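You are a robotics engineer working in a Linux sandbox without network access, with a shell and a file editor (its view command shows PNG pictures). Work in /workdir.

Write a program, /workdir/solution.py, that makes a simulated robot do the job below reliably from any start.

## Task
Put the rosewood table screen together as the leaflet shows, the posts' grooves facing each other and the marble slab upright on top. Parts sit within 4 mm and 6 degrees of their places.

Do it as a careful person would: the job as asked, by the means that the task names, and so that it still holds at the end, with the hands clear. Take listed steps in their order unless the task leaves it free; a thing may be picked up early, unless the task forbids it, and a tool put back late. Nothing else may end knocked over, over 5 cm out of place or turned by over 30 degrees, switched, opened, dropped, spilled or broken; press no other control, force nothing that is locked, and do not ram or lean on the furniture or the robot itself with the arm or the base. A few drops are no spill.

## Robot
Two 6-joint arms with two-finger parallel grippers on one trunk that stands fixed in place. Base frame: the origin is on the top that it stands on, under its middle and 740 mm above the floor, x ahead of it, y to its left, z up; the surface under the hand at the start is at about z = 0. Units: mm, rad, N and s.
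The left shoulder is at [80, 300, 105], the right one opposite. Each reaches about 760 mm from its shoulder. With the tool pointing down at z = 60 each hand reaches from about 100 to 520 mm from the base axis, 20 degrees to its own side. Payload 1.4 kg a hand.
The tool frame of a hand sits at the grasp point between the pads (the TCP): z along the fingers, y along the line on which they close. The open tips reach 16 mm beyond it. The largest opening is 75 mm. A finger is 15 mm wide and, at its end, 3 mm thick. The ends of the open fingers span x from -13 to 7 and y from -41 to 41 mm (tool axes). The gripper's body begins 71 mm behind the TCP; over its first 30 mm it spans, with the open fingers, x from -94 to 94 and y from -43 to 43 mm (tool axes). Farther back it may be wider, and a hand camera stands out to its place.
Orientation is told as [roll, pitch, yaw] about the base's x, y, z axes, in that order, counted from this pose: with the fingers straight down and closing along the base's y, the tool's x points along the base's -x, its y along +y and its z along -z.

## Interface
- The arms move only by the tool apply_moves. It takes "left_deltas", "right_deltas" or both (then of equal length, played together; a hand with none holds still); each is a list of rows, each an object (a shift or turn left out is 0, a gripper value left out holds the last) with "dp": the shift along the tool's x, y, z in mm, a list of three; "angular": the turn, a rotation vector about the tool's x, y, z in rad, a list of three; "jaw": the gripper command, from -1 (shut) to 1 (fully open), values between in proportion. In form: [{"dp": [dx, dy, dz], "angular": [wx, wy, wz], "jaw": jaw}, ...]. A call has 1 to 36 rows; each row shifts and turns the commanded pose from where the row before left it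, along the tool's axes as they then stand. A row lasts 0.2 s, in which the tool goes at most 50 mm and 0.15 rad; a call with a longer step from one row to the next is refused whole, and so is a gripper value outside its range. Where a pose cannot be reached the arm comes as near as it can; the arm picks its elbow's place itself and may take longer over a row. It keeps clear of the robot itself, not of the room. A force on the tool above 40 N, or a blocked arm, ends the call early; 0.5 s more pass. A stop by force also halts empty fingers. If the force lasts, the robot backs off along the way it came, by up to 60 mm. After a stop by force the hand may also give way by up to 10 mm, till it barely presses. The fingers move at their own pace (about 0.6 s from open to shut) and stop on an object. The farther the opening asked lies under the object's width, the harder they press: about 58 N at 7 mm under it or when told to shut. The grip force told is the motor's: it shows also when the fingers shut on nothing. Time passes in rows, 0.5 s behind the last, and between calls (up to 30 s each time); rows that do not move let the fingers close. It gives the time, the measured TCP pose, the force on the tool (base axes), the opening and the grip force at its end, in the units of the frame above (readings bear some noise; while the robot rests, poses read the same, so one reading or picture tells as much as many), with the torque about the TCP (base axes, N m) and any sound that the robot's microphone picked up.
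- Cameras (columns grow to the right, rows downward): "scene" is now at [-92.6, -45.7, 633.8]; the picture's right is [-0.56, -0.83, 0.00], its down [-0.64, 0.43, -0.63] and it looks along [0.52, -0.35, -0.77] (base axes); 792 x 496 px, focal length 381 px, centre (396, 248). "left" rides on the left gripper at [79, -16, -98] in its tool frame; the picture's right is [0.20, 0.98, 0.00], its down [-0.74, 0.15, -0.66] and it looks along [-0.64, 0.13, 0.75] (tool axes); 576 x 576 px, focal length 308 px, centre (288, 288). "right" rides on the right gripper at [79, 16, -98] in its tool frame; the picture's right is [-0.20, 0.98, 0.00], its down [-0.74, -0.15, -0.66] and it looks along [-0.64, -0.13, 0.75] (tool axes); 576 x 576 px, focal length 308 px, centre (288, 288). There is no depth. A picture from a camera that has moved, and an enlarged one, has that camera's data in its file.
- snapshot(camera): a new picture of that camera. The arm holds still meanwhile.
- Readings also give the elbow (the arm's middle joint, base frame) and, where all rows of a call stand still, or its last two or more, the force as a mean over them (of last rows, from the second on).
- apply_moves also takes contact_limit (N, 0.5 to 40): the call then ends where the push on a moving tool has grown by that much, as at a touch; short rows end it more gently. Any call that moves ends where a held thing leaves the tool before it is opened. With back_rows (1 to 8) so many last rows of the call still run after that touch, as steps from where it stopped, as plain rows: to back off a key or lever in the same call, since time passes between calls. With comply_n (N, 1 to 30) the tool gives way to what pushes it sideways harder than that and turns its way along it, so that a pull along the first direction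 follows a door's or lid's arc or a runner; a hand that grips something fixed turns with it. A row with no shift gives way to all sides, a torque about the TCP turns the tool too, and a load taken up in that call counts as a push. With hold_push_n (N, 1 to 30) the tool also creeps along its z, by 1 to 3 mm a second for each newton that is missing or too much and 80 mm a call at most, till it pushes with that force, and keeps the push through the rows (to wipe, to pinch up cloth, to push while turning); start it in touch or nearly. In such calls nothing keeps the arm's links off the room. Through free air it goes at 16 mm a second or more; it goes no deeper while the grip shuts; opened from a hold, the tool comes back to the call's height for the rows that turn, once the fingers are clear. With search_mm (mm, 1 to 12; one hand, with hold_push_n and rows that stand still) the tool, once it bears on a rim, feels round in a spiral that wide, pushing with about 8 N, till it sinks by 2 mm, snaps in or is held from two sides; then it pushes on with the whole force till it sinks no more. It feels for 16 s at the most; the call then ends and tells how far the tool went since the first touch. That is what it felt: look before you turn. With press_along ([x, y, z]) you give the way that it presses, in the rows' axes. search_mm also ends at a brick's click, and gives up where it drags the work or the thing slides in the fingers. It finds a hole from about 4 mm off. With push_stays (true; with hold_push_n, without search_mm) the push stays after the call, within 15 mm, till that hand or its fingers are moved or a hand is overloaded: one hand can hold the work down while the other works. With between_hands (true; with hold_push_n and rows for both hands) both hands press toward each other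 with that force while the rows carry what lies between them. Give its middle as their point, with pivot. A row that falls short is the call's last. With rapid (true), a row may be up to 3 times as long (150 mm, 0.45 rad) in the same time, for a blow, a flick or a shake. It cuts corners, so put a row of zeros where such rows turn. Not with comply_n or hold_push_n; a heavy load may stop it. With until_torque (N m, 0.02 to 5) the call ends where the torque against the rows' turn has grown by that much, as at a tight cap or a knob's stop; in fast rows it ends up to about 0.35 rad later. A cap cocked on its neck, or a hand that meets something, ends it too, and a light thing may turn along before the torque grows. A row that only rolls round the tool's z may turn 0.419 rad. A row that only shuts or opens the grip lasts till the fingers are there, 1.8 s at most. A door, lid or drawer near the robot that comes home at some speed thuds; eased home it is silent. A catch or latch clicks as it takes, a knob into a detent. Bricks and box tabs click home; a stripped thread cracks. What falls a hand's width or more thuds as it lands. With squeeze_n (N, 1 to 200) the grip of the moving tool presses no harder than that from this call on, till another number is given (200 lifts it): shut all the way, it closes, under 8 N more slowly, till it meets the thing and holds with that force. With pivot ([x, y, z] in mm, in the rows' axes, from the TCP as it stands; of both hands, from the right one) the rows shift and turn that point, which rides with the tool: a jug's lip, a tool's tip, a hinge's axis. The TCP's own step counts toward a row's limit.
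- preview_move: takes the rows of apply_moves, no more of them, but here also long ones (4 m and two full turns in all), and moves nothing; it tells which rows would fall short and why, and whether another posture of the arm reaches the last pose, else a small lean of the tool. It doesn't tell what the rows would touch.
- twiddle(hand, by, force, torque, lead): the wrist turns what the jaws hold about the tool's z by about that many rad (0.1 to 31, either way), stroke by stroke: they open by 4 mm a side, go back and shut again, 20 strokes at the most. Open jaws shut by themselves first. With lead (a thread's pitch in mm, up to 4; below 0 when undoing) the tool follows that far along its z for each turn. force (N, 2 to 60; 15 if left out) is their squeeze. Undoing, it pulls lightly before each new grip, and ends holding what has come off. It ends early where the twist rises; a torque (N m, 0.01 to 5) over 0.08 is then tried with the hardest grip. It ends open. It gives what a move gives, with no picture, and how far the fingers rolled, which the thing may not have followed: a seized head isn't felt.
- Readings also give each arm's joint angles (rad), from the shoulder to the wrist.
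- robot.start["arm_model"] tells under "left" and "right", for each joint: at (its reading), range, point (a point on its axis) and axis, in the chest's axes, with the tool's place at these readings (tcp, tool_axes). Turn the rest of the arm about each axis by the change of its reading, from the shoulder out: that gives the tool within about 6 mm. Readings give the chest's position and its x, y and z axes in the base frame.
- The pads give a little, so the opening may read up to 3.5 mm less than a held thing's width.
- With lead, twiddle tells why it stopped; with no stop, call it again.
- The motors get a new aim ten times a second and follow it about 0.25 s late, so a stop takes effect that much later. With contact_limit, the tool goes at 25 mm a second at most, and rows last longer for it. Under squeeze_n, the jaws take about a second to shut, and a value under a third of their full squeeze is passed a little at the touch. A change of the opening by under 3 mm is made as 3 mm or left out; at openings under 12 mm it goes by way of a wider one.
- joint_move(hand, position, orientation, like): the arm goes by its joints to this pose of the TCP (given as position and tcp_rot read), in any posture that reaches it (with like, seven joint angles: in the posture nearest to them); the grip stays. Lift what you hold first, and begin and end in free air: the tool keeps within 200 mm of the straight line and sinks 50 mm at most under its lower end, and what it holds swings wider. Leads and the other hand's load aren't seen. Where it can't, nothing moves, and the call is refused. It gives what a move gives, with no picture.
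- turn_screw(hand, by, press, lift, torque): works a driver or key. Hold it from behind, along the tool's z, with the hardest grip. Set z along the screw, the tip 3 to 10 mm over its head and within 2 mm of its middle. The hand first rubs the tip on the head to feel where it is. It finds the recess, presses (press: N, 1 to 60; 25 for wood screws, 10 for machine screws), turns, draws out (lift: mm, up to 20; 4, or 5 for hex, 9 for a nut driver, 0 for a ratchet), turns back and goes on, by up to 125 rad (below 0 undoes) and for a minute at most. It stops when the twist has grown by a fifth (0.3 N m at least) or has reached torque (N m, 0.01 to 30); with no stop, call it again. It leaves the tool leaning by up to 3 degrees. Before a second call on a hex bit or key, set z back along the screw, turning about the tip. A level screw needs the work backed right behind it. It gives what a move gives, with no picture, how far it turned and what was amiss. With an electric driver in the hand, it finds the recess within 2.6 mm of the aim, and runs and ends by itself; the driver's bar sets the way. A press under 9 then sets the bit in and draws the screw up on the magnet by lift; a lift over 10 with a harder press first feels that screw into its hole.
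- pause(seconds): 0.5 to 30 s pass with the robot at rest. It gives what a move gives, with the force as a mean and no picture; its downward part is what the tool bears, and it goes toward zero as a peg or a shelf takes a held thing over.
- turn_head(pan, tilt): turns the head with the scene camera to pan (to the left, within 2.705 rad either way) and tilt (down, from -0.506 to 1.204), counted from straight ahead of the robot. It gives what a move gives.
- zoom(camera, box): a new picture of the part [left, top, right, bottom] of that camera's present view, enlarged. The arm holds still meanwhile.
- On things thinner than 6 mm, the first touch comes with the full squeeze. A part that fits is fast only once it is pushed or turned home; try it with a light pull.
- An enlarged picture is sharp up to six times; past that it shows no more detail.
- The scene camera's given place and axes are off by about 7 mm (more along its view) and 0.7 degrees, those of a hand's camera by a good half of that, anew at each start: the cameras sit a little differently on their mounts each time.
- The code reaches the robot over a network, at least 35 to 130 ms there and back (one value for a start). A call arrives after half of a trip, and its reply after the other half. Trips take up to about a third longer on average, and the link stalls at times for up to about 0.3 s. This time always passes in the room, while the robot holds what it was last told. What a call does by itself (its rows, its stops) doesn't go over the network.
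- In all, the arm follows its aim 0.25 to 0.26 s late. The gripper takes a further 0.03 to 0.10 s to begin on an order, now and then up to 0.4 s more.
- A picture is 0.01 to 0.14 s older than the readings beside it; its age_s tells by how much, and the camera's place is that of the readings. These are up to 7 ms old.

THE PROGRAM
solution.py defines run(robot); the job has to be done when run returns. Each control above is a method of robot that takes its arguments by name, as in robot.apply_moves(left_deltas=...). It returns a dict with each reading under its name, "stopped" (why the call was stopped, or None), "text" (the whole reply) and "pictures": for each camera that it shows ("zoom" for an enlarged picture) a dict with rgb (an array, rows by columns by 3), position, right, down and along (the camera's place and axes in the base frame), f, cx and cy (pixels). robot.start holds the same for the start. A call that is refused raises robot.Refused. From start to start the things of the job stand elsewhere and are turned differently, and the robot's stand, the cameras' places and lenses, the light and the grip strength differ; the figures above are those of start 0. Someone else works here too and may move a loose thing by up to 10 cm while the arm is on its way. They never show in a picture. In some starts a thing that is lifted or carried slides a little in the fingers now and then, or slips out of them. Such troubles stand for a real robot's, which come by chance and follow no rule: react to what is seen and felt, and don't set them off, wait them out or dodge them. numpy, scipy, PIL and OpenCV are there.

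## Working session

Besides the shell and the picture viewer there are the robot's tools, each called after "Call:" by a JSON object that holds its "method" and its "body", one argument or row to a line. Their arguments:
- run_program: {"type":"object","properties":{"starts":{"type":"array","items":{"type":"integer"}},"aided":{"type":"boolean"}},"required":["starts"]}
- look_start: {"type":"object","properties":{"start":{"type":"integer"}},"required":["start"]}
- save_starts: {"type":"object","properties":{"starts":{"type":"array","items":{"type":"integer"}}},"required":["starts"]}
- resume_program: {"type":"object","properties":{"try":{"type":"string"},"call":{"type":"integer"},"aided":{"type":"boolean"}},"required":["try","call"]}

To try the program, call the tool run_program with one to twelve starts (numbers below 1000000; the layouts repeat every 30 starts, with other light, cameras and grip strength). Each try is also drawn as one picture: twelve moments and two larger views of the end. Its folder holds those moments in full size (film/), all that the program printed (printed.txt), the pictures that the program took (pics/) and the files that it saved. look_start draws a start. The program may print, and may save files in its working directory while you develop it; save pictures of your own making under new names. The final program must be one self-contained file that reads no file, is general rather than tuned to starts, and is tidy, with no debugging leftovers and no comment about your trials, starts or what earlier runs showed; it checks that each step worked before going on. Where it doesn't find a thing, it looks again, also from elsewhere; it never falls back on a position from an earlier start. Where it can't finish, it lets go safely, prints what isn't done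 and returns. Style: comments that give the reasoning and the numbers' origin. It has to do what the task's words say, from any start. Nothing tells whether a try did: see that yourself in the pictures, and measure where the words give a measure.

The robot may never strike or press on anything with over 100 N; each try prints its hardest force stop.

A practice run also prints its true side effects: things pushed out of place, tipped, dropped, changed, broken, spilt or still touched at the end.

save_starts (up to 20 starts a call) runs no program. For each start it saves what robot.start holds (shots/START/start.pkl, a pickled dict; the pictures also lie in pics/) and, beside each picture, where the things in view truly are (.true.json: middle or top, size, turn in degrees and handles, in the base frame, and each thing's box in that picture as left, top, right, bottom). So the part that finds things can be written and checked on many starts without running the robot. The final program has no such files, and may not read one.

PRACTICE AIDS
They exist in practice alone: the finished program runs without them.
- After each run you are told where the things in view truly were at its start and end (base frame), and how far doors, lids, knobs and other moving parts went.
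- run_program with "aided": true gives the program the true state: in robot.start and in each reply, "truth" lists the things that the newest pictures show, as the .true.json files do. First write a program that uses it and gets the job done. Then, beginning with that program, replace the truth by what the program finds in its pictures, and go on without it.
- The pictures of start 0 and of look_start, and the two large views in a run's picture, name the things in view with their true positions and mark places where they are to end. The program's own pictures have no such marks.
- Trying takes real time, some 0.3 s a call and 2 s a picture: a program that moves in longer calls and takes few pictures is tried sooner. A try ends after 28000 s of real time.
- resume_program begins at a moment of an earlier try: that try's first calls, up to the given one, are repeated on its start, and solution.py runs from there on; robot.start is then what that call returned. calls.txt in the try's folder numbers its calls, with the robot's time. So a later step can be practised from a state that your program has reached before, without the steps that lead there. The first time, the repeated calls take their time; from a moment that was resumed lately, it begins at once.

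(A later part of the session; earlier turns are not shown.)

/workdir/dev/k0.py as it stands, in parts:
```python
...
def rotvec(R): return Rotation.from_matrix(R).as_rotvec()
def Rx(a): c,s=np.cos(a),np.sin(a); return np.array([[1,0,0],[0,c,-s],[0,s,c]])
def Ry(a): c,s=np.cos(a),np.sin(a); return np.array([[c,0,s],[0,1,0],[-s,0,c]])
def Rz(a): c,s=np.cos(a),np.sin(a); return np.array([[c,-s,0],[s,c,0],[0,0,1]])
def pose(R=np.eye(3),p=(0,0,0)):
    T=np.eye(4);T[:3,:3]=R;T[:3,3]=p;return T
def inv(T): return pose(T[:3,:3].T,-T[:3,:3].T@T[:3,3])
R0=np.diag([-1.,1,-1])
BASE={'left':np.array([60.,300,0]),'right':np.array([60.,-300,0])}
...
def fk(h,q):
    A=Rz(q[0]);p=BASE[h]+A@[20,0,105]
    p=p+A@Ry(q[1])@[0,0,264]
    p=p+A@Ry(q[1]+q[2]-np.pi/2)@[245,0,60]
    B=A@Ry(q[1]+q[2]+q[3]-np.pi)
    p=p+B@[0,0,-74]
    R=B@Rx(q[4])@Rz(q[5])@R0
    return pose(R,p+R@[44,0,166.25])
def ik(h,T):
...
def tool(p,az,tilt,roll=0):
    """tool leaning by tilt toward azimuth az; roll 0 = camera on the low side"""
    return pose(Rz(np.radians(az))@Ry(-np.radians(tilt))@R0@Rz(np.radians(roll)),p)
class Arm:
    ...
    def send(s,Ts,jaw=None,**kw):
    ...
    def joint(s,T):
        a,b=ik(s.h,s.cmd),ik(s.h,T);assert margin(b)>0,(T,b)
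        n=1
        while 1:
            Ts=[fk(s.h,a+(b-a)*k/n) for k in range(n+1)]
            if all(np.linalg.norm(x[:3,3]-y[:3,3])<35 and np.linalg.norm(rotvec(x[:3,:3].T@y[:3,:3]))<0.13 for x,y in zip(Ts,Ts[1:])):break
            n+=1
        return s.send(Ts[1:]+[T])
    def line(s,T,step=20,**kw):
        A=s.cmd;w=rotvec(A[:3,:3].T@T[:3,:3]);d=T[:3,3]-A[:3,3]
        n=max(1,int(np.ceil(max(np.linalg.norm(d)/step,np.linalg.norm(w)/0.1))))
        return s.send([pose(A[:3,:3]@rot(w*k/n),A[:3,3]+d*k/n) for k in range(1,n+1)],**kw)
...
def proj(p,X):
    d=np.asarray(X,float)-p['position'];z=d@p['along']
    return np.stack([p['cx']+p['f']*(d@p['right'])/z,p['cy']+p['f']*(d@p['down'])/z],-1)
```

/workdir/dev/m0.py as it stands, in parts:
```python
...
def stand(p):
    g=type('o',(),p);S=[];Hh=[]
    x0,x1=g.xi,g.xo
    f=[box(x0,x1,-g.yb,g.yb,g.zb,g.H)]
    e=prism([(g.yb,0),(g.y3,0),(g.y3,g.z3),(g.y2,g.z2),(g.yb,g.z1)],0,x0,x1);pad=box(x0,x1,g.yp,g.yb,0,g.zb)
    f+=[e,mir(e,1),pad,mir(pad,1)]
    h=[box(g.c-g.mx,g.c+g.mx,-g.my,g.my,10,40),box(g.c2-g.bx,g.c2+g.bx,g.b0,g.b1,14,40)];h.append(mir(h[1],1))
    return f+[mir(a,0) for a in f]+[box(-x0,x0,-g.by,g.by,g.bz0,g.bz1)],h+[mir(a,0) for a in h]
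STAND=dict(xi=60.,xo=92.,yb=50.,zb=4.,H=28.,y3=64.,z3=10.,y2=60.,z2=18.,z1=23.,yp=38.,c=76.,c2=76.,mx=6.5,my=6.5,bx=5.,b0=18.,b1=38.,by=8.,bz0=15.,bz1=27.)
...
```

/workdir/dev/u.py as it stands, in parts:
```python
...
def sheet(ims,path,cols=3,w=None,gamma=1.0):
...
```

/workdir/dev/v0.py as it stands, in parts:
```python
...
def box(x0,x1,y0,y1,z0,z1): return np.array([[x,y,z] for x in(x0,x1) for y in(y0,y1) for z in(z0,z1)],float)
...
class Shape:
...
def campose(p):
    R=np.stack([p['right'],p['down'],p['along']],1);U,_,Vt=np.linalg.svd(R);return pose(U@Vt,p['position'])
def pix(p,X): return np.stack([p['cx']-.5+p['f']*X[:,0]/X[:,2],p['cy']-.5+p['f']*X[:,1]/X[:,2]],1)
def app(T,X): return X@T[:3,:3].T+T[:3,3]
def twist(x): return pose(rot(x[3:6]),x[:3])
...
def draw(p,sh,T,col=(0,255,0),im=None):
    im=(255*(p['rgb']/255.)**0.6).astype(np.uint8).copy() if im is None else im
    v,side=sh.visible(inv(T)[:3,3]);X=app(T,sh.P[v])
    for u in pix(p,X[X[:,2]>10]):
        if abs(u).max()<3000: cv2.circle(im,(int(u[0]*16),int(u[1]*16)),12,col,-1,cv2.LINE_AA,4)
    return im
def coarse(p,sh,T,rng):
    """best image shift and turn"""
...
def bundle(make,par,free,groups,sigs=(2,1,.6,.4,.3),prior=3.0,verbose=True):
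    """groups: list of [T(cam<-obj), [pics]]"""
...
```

View /workdir/pics/b.png

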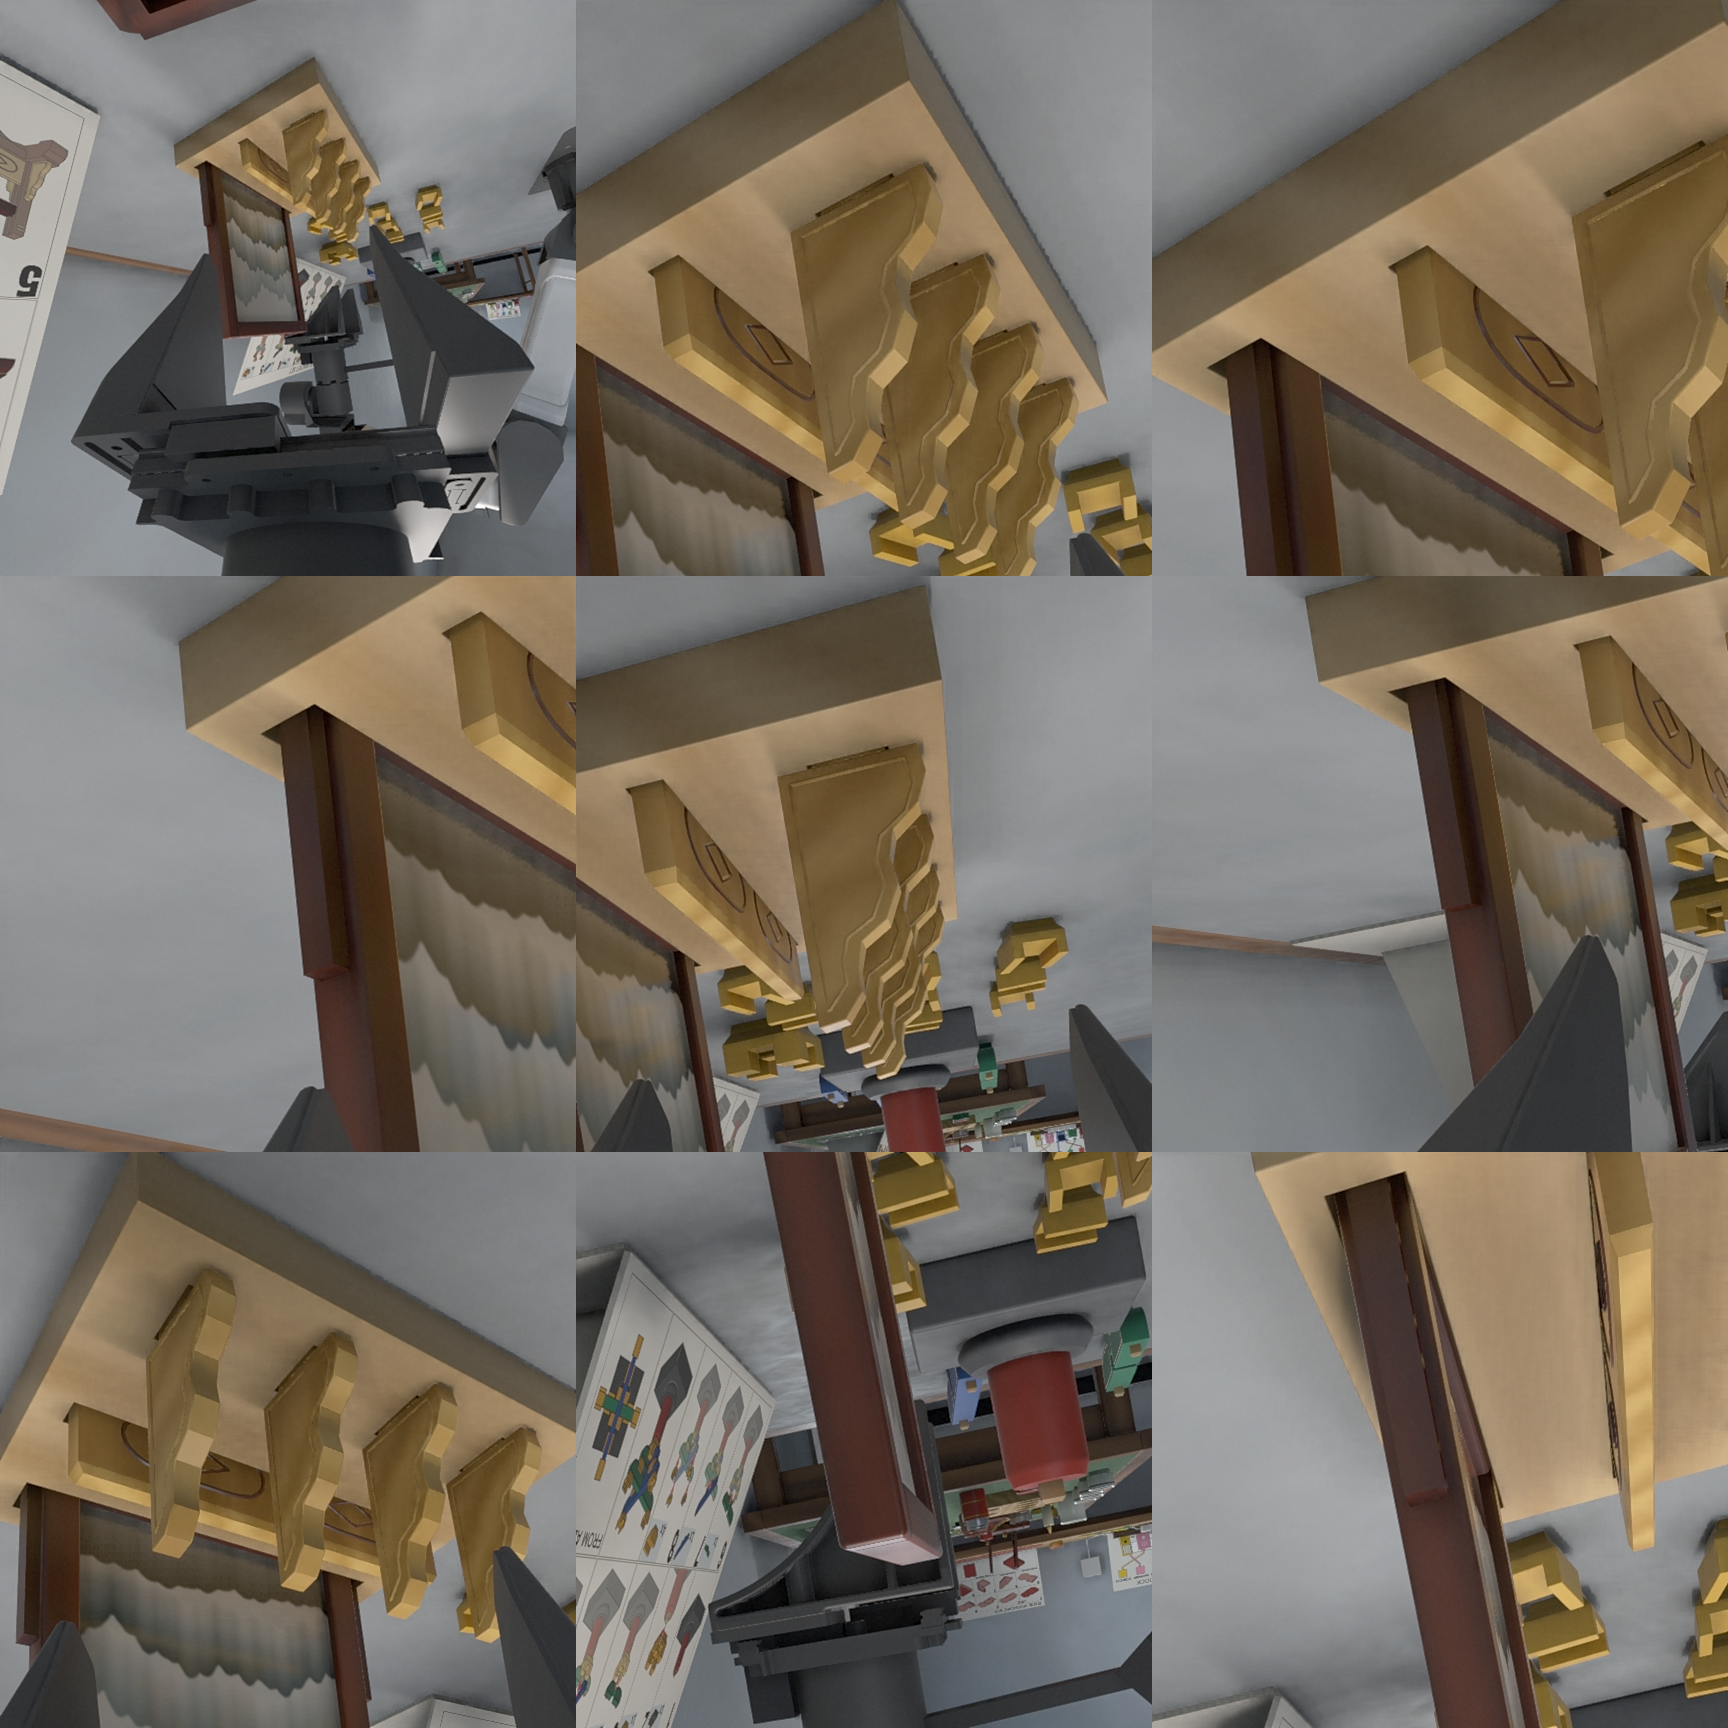

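```bash
cd /workdir/dev; sed -i 's/10,40),box/10,g.H),box/; s/g.b1,14,40)/g.b1,14,g.H)/' m0.py; sed -i 's/^STAND=.*/STAND=dict(xi=64.,xo=92.,yb=48.,zb=4.,H=28.,y3=64.,z3=10.,y2=61.,z2=17.,z1=24.,yp=35.,c=78.,c2=78.,mx=6.5,my=6.5,bx=4.5,b0=18.,b1=37.,by=9.,bz0=15.,bz1=27.9)/' m0.py; cat > f2.py <<'E'
from m0 import *; from u import *
np.set_printoptions(precision=2,suppress=True,linewidth=160)
L=pickle.load(open('../runs/006_start3/log.pkl','rb'))
def groups(L,tags,W,sh):
    G=[]
    for t in tags:
        pics=[e['pic'] for e in L if e['tag']==t]
        if not pics: continue
        T=coarse(pics[0],sh,inv(campose(pics[0]))@W,35);G.append([T,pics])
    return G
W=pose(Rz(np.radians(58)),[277,34,0]);G=groups(L,['stand','stand near','stand side','stand end'],W,Shape(*stand(STAND)))
bundle(stand,STAND,[],G,(3,2,1))
par=bundle(stand,STAND,[k for k in STAND if k not in('xo',)],G,(1,1,.6,.4,.3,.3))
L=pickle.load(open('../runs/007_start8/log.pkl','rb'))
W=pose(Rz(np.radians(74)),[273,-202,0]);tags=[f's{k}' for k in range(36)];G=groups(L,tags,W,Shape(*stand(par)))
out=[]
for t,g in zip(tags,G):
    bundle(stand,par,[],[g],(3,2,1,.7),verbose=False)
par2=bundle(stand,par,[k for k in STAND if k not in('xo',)],G,(1,.7,.7))
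for t,g in zip(tags,G):
    e=[e for e in L if e['tag']==t][0];out.append(dict(T=e['T'],cmd=e['cmd'],cam=campose(e['pic']),obs=g[0],F=e['F'],M=e['M']))
pickle.dump(out,open('sweep8.pkl','wb'))
sh=Shape(*stand(par));sheet([draw(g[1][0],sh,g[0])[:350,100:480] for g in G],'../pics/a.png',9,w=200)
E
time python3 f2.py; cat > c1.py <<'E'
from m0 import *
np.set_printoptions(precision=2,suppress=True,linewidth=160)
D=pickle.load(open('sweep8.pkl','rb'));W=pose(Rz(np.radians(74)),[273,-202,0]);h='right'
def frames(q):
    A=Rz(q[0]);p1=BASE[h]+A@[20,0,105];p2=p1+A@Ry(q[1])@[0,0,264];p3=p2+A@Ry(q[1]+q[2]-np.pi/2)@[245,0,60]
    B=A@Ry(q[1]+q[2]+q[3]-np.pi);p4=p3+B@[0,0,-74];R=B@Rx(q[4])@Rz(q[5])@R0
    return [BASE[h],p1,p2,p3,p4,p4],[np.array([0,0,1.]),A[:,1],A[:,1],A[:,1],B[:,0],-R[:,2]],R
def grav(q):
    P,Ax,R=frames(q);ms=[(1.4,(P[1]+P[2])/2,1),(1.0,(P[2]+P[3])/2,2),(0.45,P[4],3),(0.4,P[4]+R@[0,0,30],4),(0.6,P[4]+R@[5,0,85],5)]
    return np.array([sum(np.cross(c-P[j],[0,0,-9.81*m])@Ax[j] for m,c,l in ms if l>=j)/1000 for j in range(6)])
for d in D: d['q']=ik(h,d['T']);d['qc']=ik(h,d['cmd']);d['g']=grav(d['q']);d['M']=inv(d['T'])@d['cam']
print(D[0]['M'],D[5]['M']);print(np.array([d['g'] for d in D]).std(0),np.array([d['g'] for d in D]).mean(0))
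def res(x,mode):
    r=[]
    for d in D:
        q=d['q']+x[12:18]
        if 'g' in mode: q=q+x[18:24]*d['g']
        if 'b' in mode: q=q+x[24:30]*np.tanh(d['g']/0.03)
        if 'l' in mode: q=q+x[30:36]*np.tanh((d['qc']-d['q'])/0.003)
        if 's' in mode: q=q+x[36:42]*(d['q']-D[0]['q'])
        E=inv(fk(h,q)@D[0]['M']@twist(x[:6])@d['obs'])@W@twist(x[6:12])
        r.append(np.r_[E[:3,3],rotvec(E[:3,:3])*150])
    return np.r_[np.concatenate(r),x[:3]/4,x[3:6]/.007,x[6:9]/[.3,.3,.01],x[9:12]/[.0001,.0001,.005],x[12:]/.05]
for mode in ('','g','gb','gl','gs','gbl','gbls'):
    s=least_squares(res,np.zeros(42),args=(mode,),x_scale='jac',loss='soft_l1');r=s.fun[:6*len(D)].reshape(-1,6);x=s.x
    print(mode,'rms',np.sqrt((r**2).mean(0)),'med',np.median(abs(r),0));print('  mount',x[:3],np.degrees(x[3:6]),'off',np.degrees(x[12:18]));print('  ',np.degrees(x[18:]).reshape(4,6).round(2).tolist())
E
python3 c1.py
```

```text
median res mm 0.211 
median res mm 0.11 xi=64.07(0.01) yb=47.70(0.02) zb=3.92(0.02) H=27.54(0.02) y3=63.07(0.04) z3=9.52(0.19) y2=60.80(0.03) z2=16.80(0.05) z1=24.15(0.05) yp=34.60(0.06) c=78.02(0.03) c2=78.02(0.01) mx=6.25(0.03) my=6.19(0.02) bx=4.26(0.01) b0=19.71(0.03) b1=38.18(0.03) by=8.63(0.01) bz0=13.82(0.04) bz1=27.47(0.03)
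median res mm 0.132 xi=64.17(0.01) yb=47.87(0.01) zb=3.81(0.02) H=27.30(0.02) y3=63.33(0.02) z3=7.82(0.13) y2=60.92(0.01) z2=16.52(0.03) z1=23.55(0.03) yp=34.23(0.05) c=78.08(0.01) c2=78.11(0.01) mx=6.15(0.01) my=6.17(0.02) bx=4.13(0.01) b0=19.76(0.02) b1=38.21(0.02) by=8.79(0.01) bz0=13.97(0.03) bz1=27.13(0.02)
[[ -0.2   -0.74  -0.64  78.24]
 [  0.98  -0.15  -0.13  16.44]
 [  0.    -0.66   0.75 -97.96]
 [  0.     0.     0.     1.  ]] [[ -0.2   -0.74  -0.65  78.38]
 [  0.98  -0.15  -0.13  15.95]
 [ -0.    -0.66   0.75 -98.48]
 [  0.     0.     0.     1.  ]]
[0.   1.59 0.24 0.23 0.16 0.01] [ 0.    3.28  4.7  -0.05  0.02 -0.  ]
 rms [1.22 1.04 0.44 0.6  0.47 0.41] med [0.99 0.83 0.16 0.39 0.38 0.33]
  mount [ 0.18  0.97 -6.34] [-0.23 -0.09 -0.06] off [-0.43  0.36 -0.73  1.17 -0.2  -0.78]
   [[0.0, 0.0, 0.0, 0.0, 0.0, 0.0], [0.0, 0.0, 0.0, 0.0, 0.0, 0.0], [0.0, 0.0, 0.0, 0.0, 0.0, 0.0], [0.0, 0.0, 0.0, 0.0, 0.0, 0.0]]
g rms [0.77 0.6  0.46 0.52 0.42 0.41] med [0.49 0.38 0.19 0.36 0.28 0.34]
  mount [ 0.2   1.59 -6.83] [-0.23 -0.02 -0.  ] off [-0.45  0.32 -1.08  0.99 -0.24 -0.66]
   [[0.0, -0.01, 0.12, 0.76, -0.45, 0.16], [0.0, 0.0, 0.0, 0.0, 0.0, 0.0], [0.0, 0.0, 0.0, 0.0, 0.0, 0.0], [0.0, 0.0, 0.0, 0.0, 0.0, 0.0]]
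gb rms [0.73 0.5  0.44 0.44 0.42 0.4 ] med [0.45 0.36 0.17 0.35 0.33 0.32]
  mount [ 0.15  1.43 -6.69] [-0.25 -0.    0.01] off [-0.43  0.05 -0.56  1.03 -0.27 -0.72]
   [[0.0, -0.02, 0.12, 0.52, -0.47, 0.0], [0.0, 0.34, -0.56, 0.07, 0.03, 0.08], [0.0, 0.0, 0.0, 0.0, 0.0, 0.0], [0.0, 0.0, 0.0, 0.0, 0.0, 0.0]]
gl rms [0.74 0.58 0.41 0.47 0.41 0.41] med [0.43 0.45 0.2  0.32 0.25 0.34]
  mount [ 0.13  1.22 -6.47] [-0.25 -0.01 -0.01] off [-0.41  0.4  -1.54  1.11 -0.26 -0.11]
   [[0.0, 0.01, 0.21, 0.74, -0.39, 0.24], [0.0, -0.0, 0.0, -0.0, -0.0, -0.0], [-0.01, 0.12, -0.11, 0.01, -0.01, 0.58], [0.0, 0.0, 0.0, 0.0, 0.0, 0.0]]
gs rms [0.63 0.61 0.36 0.47 0.42 0.36] med [0.41 0.38 0.2  0.33 0.2  0.31]
  mount [ 0.3   2.02 -7.33] [-0.22 -0.05 -0.03] off [-0.28  1.57 -2.02  0.86  0.15 -0.71]
   [[-0.0, -0.41, 0.35, 0.64, 0.45, -0.32], [0.0, 0.0, -0.0, 0.0, -0.0, -0.0], [-0.0, -0.0, 0.0, -0.0, 0.0, -0.0], [-0.23, 3.23, 0.25, 0.32, 0.51, -0.03]]
gbl rms [0.71 0.48 0.39 0.41 0.41 0.39] med [0.44 0.37 0.16 0.28 0.31 0.32]
  mount [ 0.05  1.13 -6.42] [-0.26  0.01  0.01] off [-0.38  0.1  -0.72  1.12 -0.3  -0.16]
   [[-0.0, -0.01, 0.19, 0.55, -0.44, 0.01], [0.0, 0.34, -0.72, 0.06, 0.04, 0.13], [0.0, 0.06, -0.11, -0.0, 0.01, 0.6], [0.0, 0.0, 0.0, 0.0, 0.0, 0.0]]
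gbls rms [0.61 0.51 0.31 0.43 0.39 0.36] med [0.38 0.37 0.16 0.28 0.26 0.29]
  mount [ 0.12  1.98 -7.3 ] [-0.24 -0.02 -0.01] off [-0.21  0.4  -0.76  0.87 -0.01 -0.34]
   [[-0.0, -0.15, 0.26, 0.47, 0.08, -0.01], [0.0, 0.35, -0.76, 0.06, 0.04, -0.21], [-0.0, -0.05, -0.07, -0.02, 0.01, 0.47], [-0.24, 1.2, 0.29, 0.45, 0.35, -0.02]]
real	0m40.131s
user	0m40.613s
sys	0m2.028s
```

View /workdir/pics/a.png

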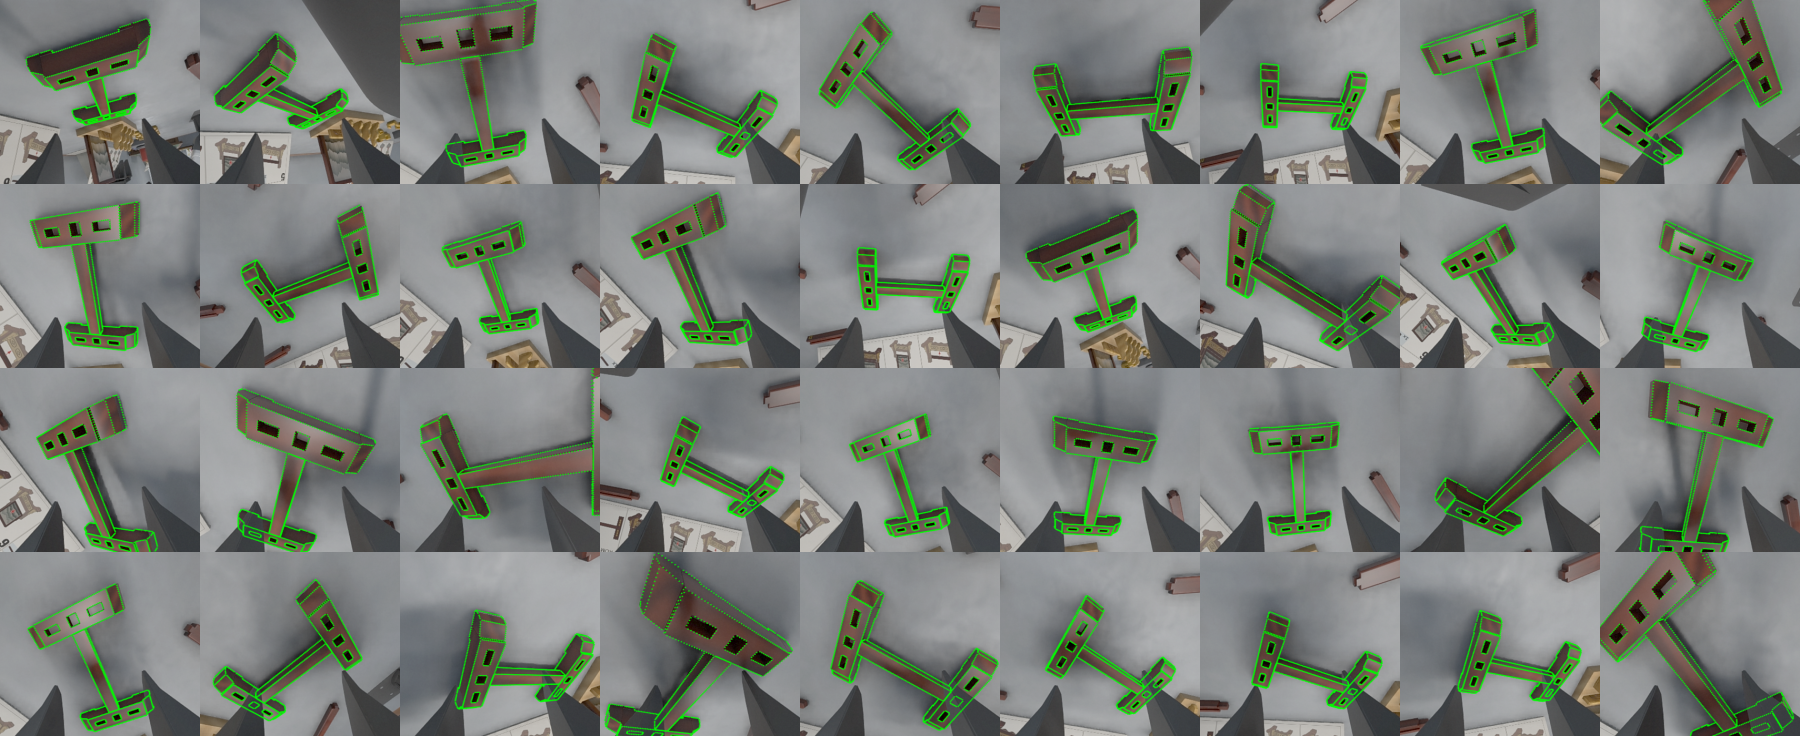

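```bash
cd /workdir/dev; cat >> m0.py <<'E'
def holder0(p):
    g=type('o',(),p)
    return [box(g.x0,g.x1,-g.w,g.w,0,g.H),box(g.sx-g.st,g.sx+g.st,-g.sw,g.sw,g.H,g.sH),box(g.sx-g.tt,g.sx+g.tt,-g.tw,g.tw,g.H,g.tH),
      np.vstack([box(-g.pt,g.pt,-g.pw,g.pw,g.H,g.pH-g.pc),box(-g.pt+g.pd,g.pt-g.pd,-g.pw+g.pd,g.pw-g.pd,g.pH,g.pH)[::2]])],[]
H0=dict(x0=-72.,x1=64.,w=86.,H=21.,sx=46.,st=7.,sw=68.5,sH=171.,tt=4.,tw=73.5,tH=76.,pt=4.,pw=73.5,pH=44.,pc=3.,pd=1.5)
E
cat > f3.py <<'E'
from m0 import *; from u import *
np.set_printoptions(precision=2,suppress=True,linewidth=160)
L=pickle.load(open('../runs/007_start8/log.pkl','rb'))
W=pose(Rz(np.radians(2)),[355,44,0]);G=[];sh=Shape(*holder0(H0))
for t in ['h0','h1','h2','h3','h4','hs']:
    pics=[e['pic'] for e in L if e['tag']==t];G.append([coarse(pics[0],sh,inv(campose(pics[0]))@W,25 if t!='hs' else 60),pics])
bundle(holder0,H0,[],G,(3,2,1))
par=bundle(holder0,H0,[k for k in H0 if k not in('w',)],G,(2,1,1,.6,.4,.3,.3))
pickle.dump((G,par),open('hold.pkl','wb'))
sh=Shape(*holder0(par));ims=[draw(G[i][1][j],sh,G[i][0]) for i,j in((0,3),(4,2))]
def rect(p,T,y):
    xs,zs=np.meshgrid(np.arange(576)/7-85,92-np.arange(576)/7);u=pix(p,app(T,np.c_[xs.ravel(),np.full(xs.size,y),zs.ravel()])).reshape(576,576,2).astype(np.float32)
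    im=cv2.remap(p['rgb'],u[...,0],u[...,1],cv2.INTER_CUBIC);im=np.clip(im*1.6,0,255).astype(np.uint8)
    for x in range(-80,0,10):
        for z in range(10,95,5):
            for dx in (0,5): cv2.circle(im,((x+dx+85)*7,(92-z)*7),1,(0,0,255) if dx or z%10 else (255,0,0),-1)
        cv2.putText(im,str(x),((x+85)*7-12,570),0,.45,(255,0,0))
    for z in range(20,95,10): cv2.putText(im,str(z),(0,(92-z)*7+4),0,.45,(255,0,0))
    return im
ims.append(rect(G[1][1][1],G[1][0],-64))
sheet(ims,'../pics/a.png',3)
E
python3 f3.py
```

```text
median res mm 0.257 
median res mm 0.098 x0=-71.64(0.02) x1=64.60(0.02) H=20.62(0.01) sx=46.43(0.02) st=6.95(0.01) sw=67.79(0.02) sH=170.80(0.03) tt=3.99(0.01) tw=73.43(0.01) tH=76.10(0.04) pt=4.39(0.01) pw=73.56(0.02) pH=44.42(0.02) pc=2.54(0.02) pd=1.32(0.01)
```

View /workdir/pics/a.png

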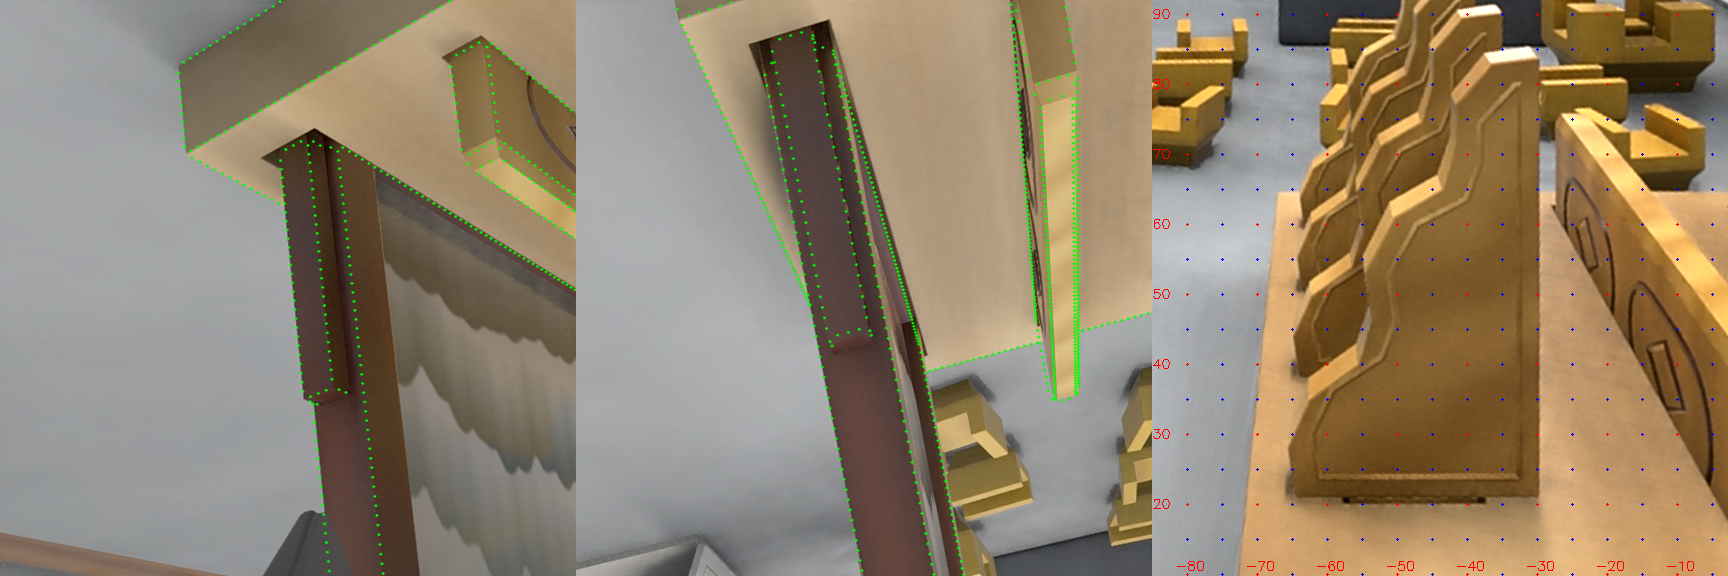

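```bash
cd /workdir; cat > dev/e3.py <<'E'
def run(robot):
    A=Arm(robot,'right');log=[]
    A.line(tool([340,-300,150],0,20))
    A.joint(tool([260,7,120],58,0))
    A.line(tool([260,7,32],58,0),step=10)
    r=A.send([A.cmd]*4,jaw=-1);print(r['right_gripper_width'],r['right_gripper_force'],r['right_ft_force'])
    r=A.line(tool([260,7,80],58,0),step=8);print(r['right_gripper_width'],r['right_position'],r['right_ft_force'],r['stopped'])
    r=robot.pause(seconds=1);print(r['right_ft_force'],r['right_wrist_torque'])
    robot.snapshot(camera='right')
    A.line(tool([200,-20,80],-20,0));A.line(tool([200,-20,30],-20,0),step=6)
    A.send([A.cmd]*4,jaw=1);A.line(tool([200,-20,120],-20,0))
    A.joint(tool([300,-300,150],0,40))
    q0=ik('right',A.cmd)
    for j in range(6):
        q=q0.copy()
        for s,n in ((1,6),(-1,10),(1,4)):
            for k in range(n):
                q[j]+=s*0.004;r=A.send([fk('right',q)]);log.append((j,q.copy(),ik('right',A.T()),r['right_joint angles']))
    pickle.dump(log,open('log.pkl','wb'))
    robot.turn_head(pan=0,tilt=1.2);robot.snapshot(camera='scene')
    robot.turn_head(pan=0.6,tilt=0.9);robot.snapshot(camera='scene')
    A.joint(tool([200,-150,200],120,70));robot.snapshot(camera='right')
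    A.joint(tool([400,-300,100],60,50));robot.snapshot(camera='right')
E
cat dev/k0.py dev/e3.py > solution.py
```

```text
(no output)
```

Call:
{"method": "run_program", "body": {
  "starts": [3],
  "aided": true
}}

```text
start 3: the program crashed; ended at 126 s after 136 calls; force stops 0; side effects: none; picture: runs/008_start3/film.png
truly, at the start (base frame, mm): screen stand middle [277.0, 34.0, 14.0], turned -122.0 degrees; grooved post middle [159.0, -185.0, 9.0], turned 122.0 degrees; grooved post middle [256.0, -196.0, 9.0], turned 91.0 degrees; carved bracket middle [266.0, 318.0, 46.0], turned -171.0 degrees; carved bracket middle [272.0, 278.0, 46.0], turned -171.0 degrees; carved bracket middle [279.0, 239.0, 46.0], turned -171.0 degrees; carved bracket middle [285.0, 200.0, 46.0], turned -171.0 degrees; carved panel middle [323.0, 266.0, 25.0], turned -81.0 degrees; cross rail middle [348.0, -186.0, 8.0], turned 62.0 degrees; marble slab middle [368.0, 274.0, 89.0], turned -81.0 degrees; slotted holder middle [319.0, 266.0, 11.0], turned -81.0 degrees; small block middle [338.0, 460.0, 11.0], turned -76.0 degrees; small block middle [188.0, 489.0, 11.0], turned -102.0 degrees; leaflet middle [545.0, 31.0, 133.0], turned -82.0 degrees; small block middle [256.0, 557.0, 11.0], turned -87.0 degrees; large cap block middle [363.0, 610.0, 18.0], turned -82.0 degrees
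truly, at the end (base frame, mm): screen stand middle [235.0, -35.0, 14.0], turned 160.0 degrees; grooved post middle [159.0, -185.0, 9.0], turned 122.0 degrees; grooved post middle [256.0, -196.0, 9.0], turned 91.0 degrees; carved bracket middle [266.0, 318.0, 46.0], turned -171.0 degrees; carved bracket middle [272.0, 278.0, 46.0], turned -171.0 degrees; carved bracket middle [279.0, 239.0, 46.0], turned -171.0 degrees; carved bracket middle [285.0, 200.0, 46.0], turned -171.0 degrees; carved panel middle [323.0, 266.0, 25.0], turned -81.0 degrees; cross rail middle [348.0, -186.0, 8.0], turned 62.0 degrees; marble slab middle [368.0, 274.0, 89.0], turned -81.0 degrees; slotted holder middle [319.0, 266.0, 11.0], turned -81.0 degrees; small block middle [338.0, 460.0, 11.0], turned -76.0 degrees; small block middle [188.0, 489.0, 11.0], turned -102.0 degrees; leaflet middle [545.0, 31.0, 133.0], turned -82.0 degrees; small block middle [256.0, 557.0, 11.0], turned -87.0 degrees; large cap block middle [363.0, 610.0, 18.0], turned -82.0 degrees
17.6 55.0 [-0.9, -1.2, 1.7]
17.6 [259.9, 7.7, 73.7] [-2.4, -3.8, -3.7] None
[-2.2, -2.1, -3.2] [-0.01, 0.08, 0.02]
Traceback (most recent call last):
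  File "solution.py", line 87, in run
    A.joint(tool([200,-150,200],120,70));robot.snapshot(camera='right')
    ~~~~~~~^^^^^^^^^^^^^^^^^^^^^^^^^^^^^
  File "solution.py", line 51, in joint
    a,b=ik(s.h,s.cmd),ik(s.h,T);assert margin(b)>0,(T,b)
                                       ^^^^^^^^^^^
AssertionError: (array([[ 1.71010072e-01, -8.66025404e-01, -4.69846310e-01,
         2.00000000e+02],
       [-2.96198133e-01, -5.00000000e-01,  8.13797681e-01,
        -1.50000000e+02],
       [-9.39692621e-01,  0.00000000e+00, -3.42020143e-01,
         2.00000000e+02],
       [ 0.00000000e+00,  0.00000000e+00,  0.00000000e+00,
         1.00000000e+00]]), array([ 0.13096729, -0.02062257,  1.90990382,  2.06268557,  1.05153724,
        2.45127661]))
```

```bash
cd /workdir/dev; python3 -c "
from k0 import *; from u import *
np.set_printoptions(precision=1,suppress=True,linewidth=200)
L=pickle.load(open('../runs/008_start3/log.pkl','rb'));q0=L[0][1].copy();q0[0]-=.004
for j in range(6):
    print(j,'cmd ',np.array([(e[1][j]-q0[j])*1000 for e in L if e[0]==j]));print('  meas',np.array([(e[2][j]-q0[j])*1000 for e in L if e[0]==j]))
print('J1 while others',np.array([(e[2][0]-q0[0])*1000 for e in L if e[0]==3]))
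print('J4 while others',np.array([(e[2][3]-q0[3])*1000 for e in L if e[0]==5]))
import glob
from PIL import Image
fs=sorted(glob.glob('../runs/008_start3/pics/*scene.png'));print(fs)
ims=[np.array(Image.open(f).convert('RGB')) for f in fs[1:]]
import json
p=json.load(open(fs[1][:-3]+'json'));p={k:np.array(v) for k,v in p.items()};print(p)
for z in (0,100,200,300,400):
  for X in ([0,0,z],):
    u=proj(p,X);cv2.circle(ims[0],tuple(int(v) for v in u),3,(255,0,0),-1)
for X in ([50,0,0],[-50,0,0],[0,50,0],[0,-50,0],[60,-300,0],[60,300,0],[10,-200,0],[110,-400,0]):
    u=proj(p,X);cv2.circle(ims[0],tuple(int(v) for v in u),3,(0,255,0),-1)
sheet(ims,'../pics/a.png',2,gamma=0.7)
"; ls ../runs/008_start3/film; python3 -c "
from PIL import Image
im=Image.open('../runs/008_start3/film.png');print(im.size);im.crop((0,im.size[1]*0.52,im.size[0],im.size[1])).save('../pics/b.png')"
```

```text
0 cmd  [  4.   8.  12.  16.  20.  24.  20.  16.  12.   8.   4.   0.  -4.  -8. -12. -16. -12.  -8.  -4.   0.]
  meas [ 11.3  12.8  12.   17.5  18.2  22.8  16.   16.7  11.1  10.5   5.7  -1.3  -8.1 -10.5  -8.5 -16.2 -14.  -14.4 -10.6  -4.2]
1 cmd  [  4.   8.  12.  16.  20.  24.  20.  16.  12.   8.   4.   0.  -4.  -8. -12. -16. -12.  -8.  -4.   0.]
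  meas [ 1.4  1.4  5.6  8.3  7.7 13.5 17.4 18.9 17.  16.6  5.1  5.1 -0.1 -3.2 -7.  -8.6 -8.6 -9.4 -9.4 -0.1]
2 cmd  [  4.   8.  12.  16.  20.  24.  20.  16.  12.   8.   4.   0.  -4.  -8. -12. -16. -12.  -8.  -4.   0.]
  meas [ 4.6  7.8  9.1 16.6 17.9 20.6 18.9 20.4 18.4 18.5 14.3 12.7 10.6  5.  -1.6 -4.7 -3.4 -3.5 -3.6 -1.1]
3 cmd  [  4.   8.  12.  16.  20.  24.  20.  16.  12.   8.   4.   0.  -4.  -8. -12. -16. -12.  -8.  -4.   0.]
  meas [ -3.2  -0.1  11.8  11.8  13.7  19.8  19.8  19.6  15.4  15.2  11.5  -1.3  -1.6  -2.4  -4.7 -13.9 -14.3 -14.3  -9.8  -9.8]
4 cmd  [  4.   8.  12.  16.  20.  24.  20.  16.  12.   8.   4.   0.  -4.  -8. -12. -16. -12.  -8.  -4.   0.]
  meas [ -1.1   4.7   5.4  11.   22.5  22.5  22.9  25.4  15.7  14.6   1.4   3.4   3.4  -4.3 -15.  -14.9 -13.4 -18.7  -2.2  -3.7]
5 cmd  [  4.   8.  12.  16.  20.  24.  20.  16.  12.   8.   4.   0.  -4.  -8. -12. -16. -12.  -8.  -4.   0.]
  meas [-2.   6.8  4.8 10.8 12.1 15.3 15.3 15.2 15.7  9.7 11.7  7.1  5.1  1.4 -7.3 -4.7 -4.7 -6.9 -4.7 -2. ]
J1 while others [-0.1  1.9 -1.7 -1.1 -2.1 -1.9 -1.3  2.1  0.7  0.5  2.7  0.8  1.1  1.1  0.5  1.1  1.1  1.1 -0.7  0.5]
J4 while others [-8.5 -3.9 -3.9 -4.  -4.  -3.4 -3.4 -4.  -3.4 -4.3 -4.3 -4.5 -2.3 -1.4 -3.  -3.  -3.  -3.  -2.  -2.3]
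['../runs/008_start3/pics/000_scene.png', '../runs/008_start3/pics/155_scene.png', '../runs/008_start3/pics/157_scene.png']
{'position': array([-101.1,    0.1,  611.6]), 'right': array([ 0., -1.,  0.]), 'down': array([-0.9, -0. , -0.4]), 'along': array([ 0.4,  0. , -0.9]), 'f': array(305.3), 'cx': array(396.), 'cy': array(248.), 'age_s': array(0.)}
00_0s.png
01_12s.png
02_24s.png
03_41s.png
04_52s.png
05_64s.png
06_75s.png
07_87s.png
08_97s.png
09_115s.png
10_124s.png
11_126s.png
(1280, 1000)
```

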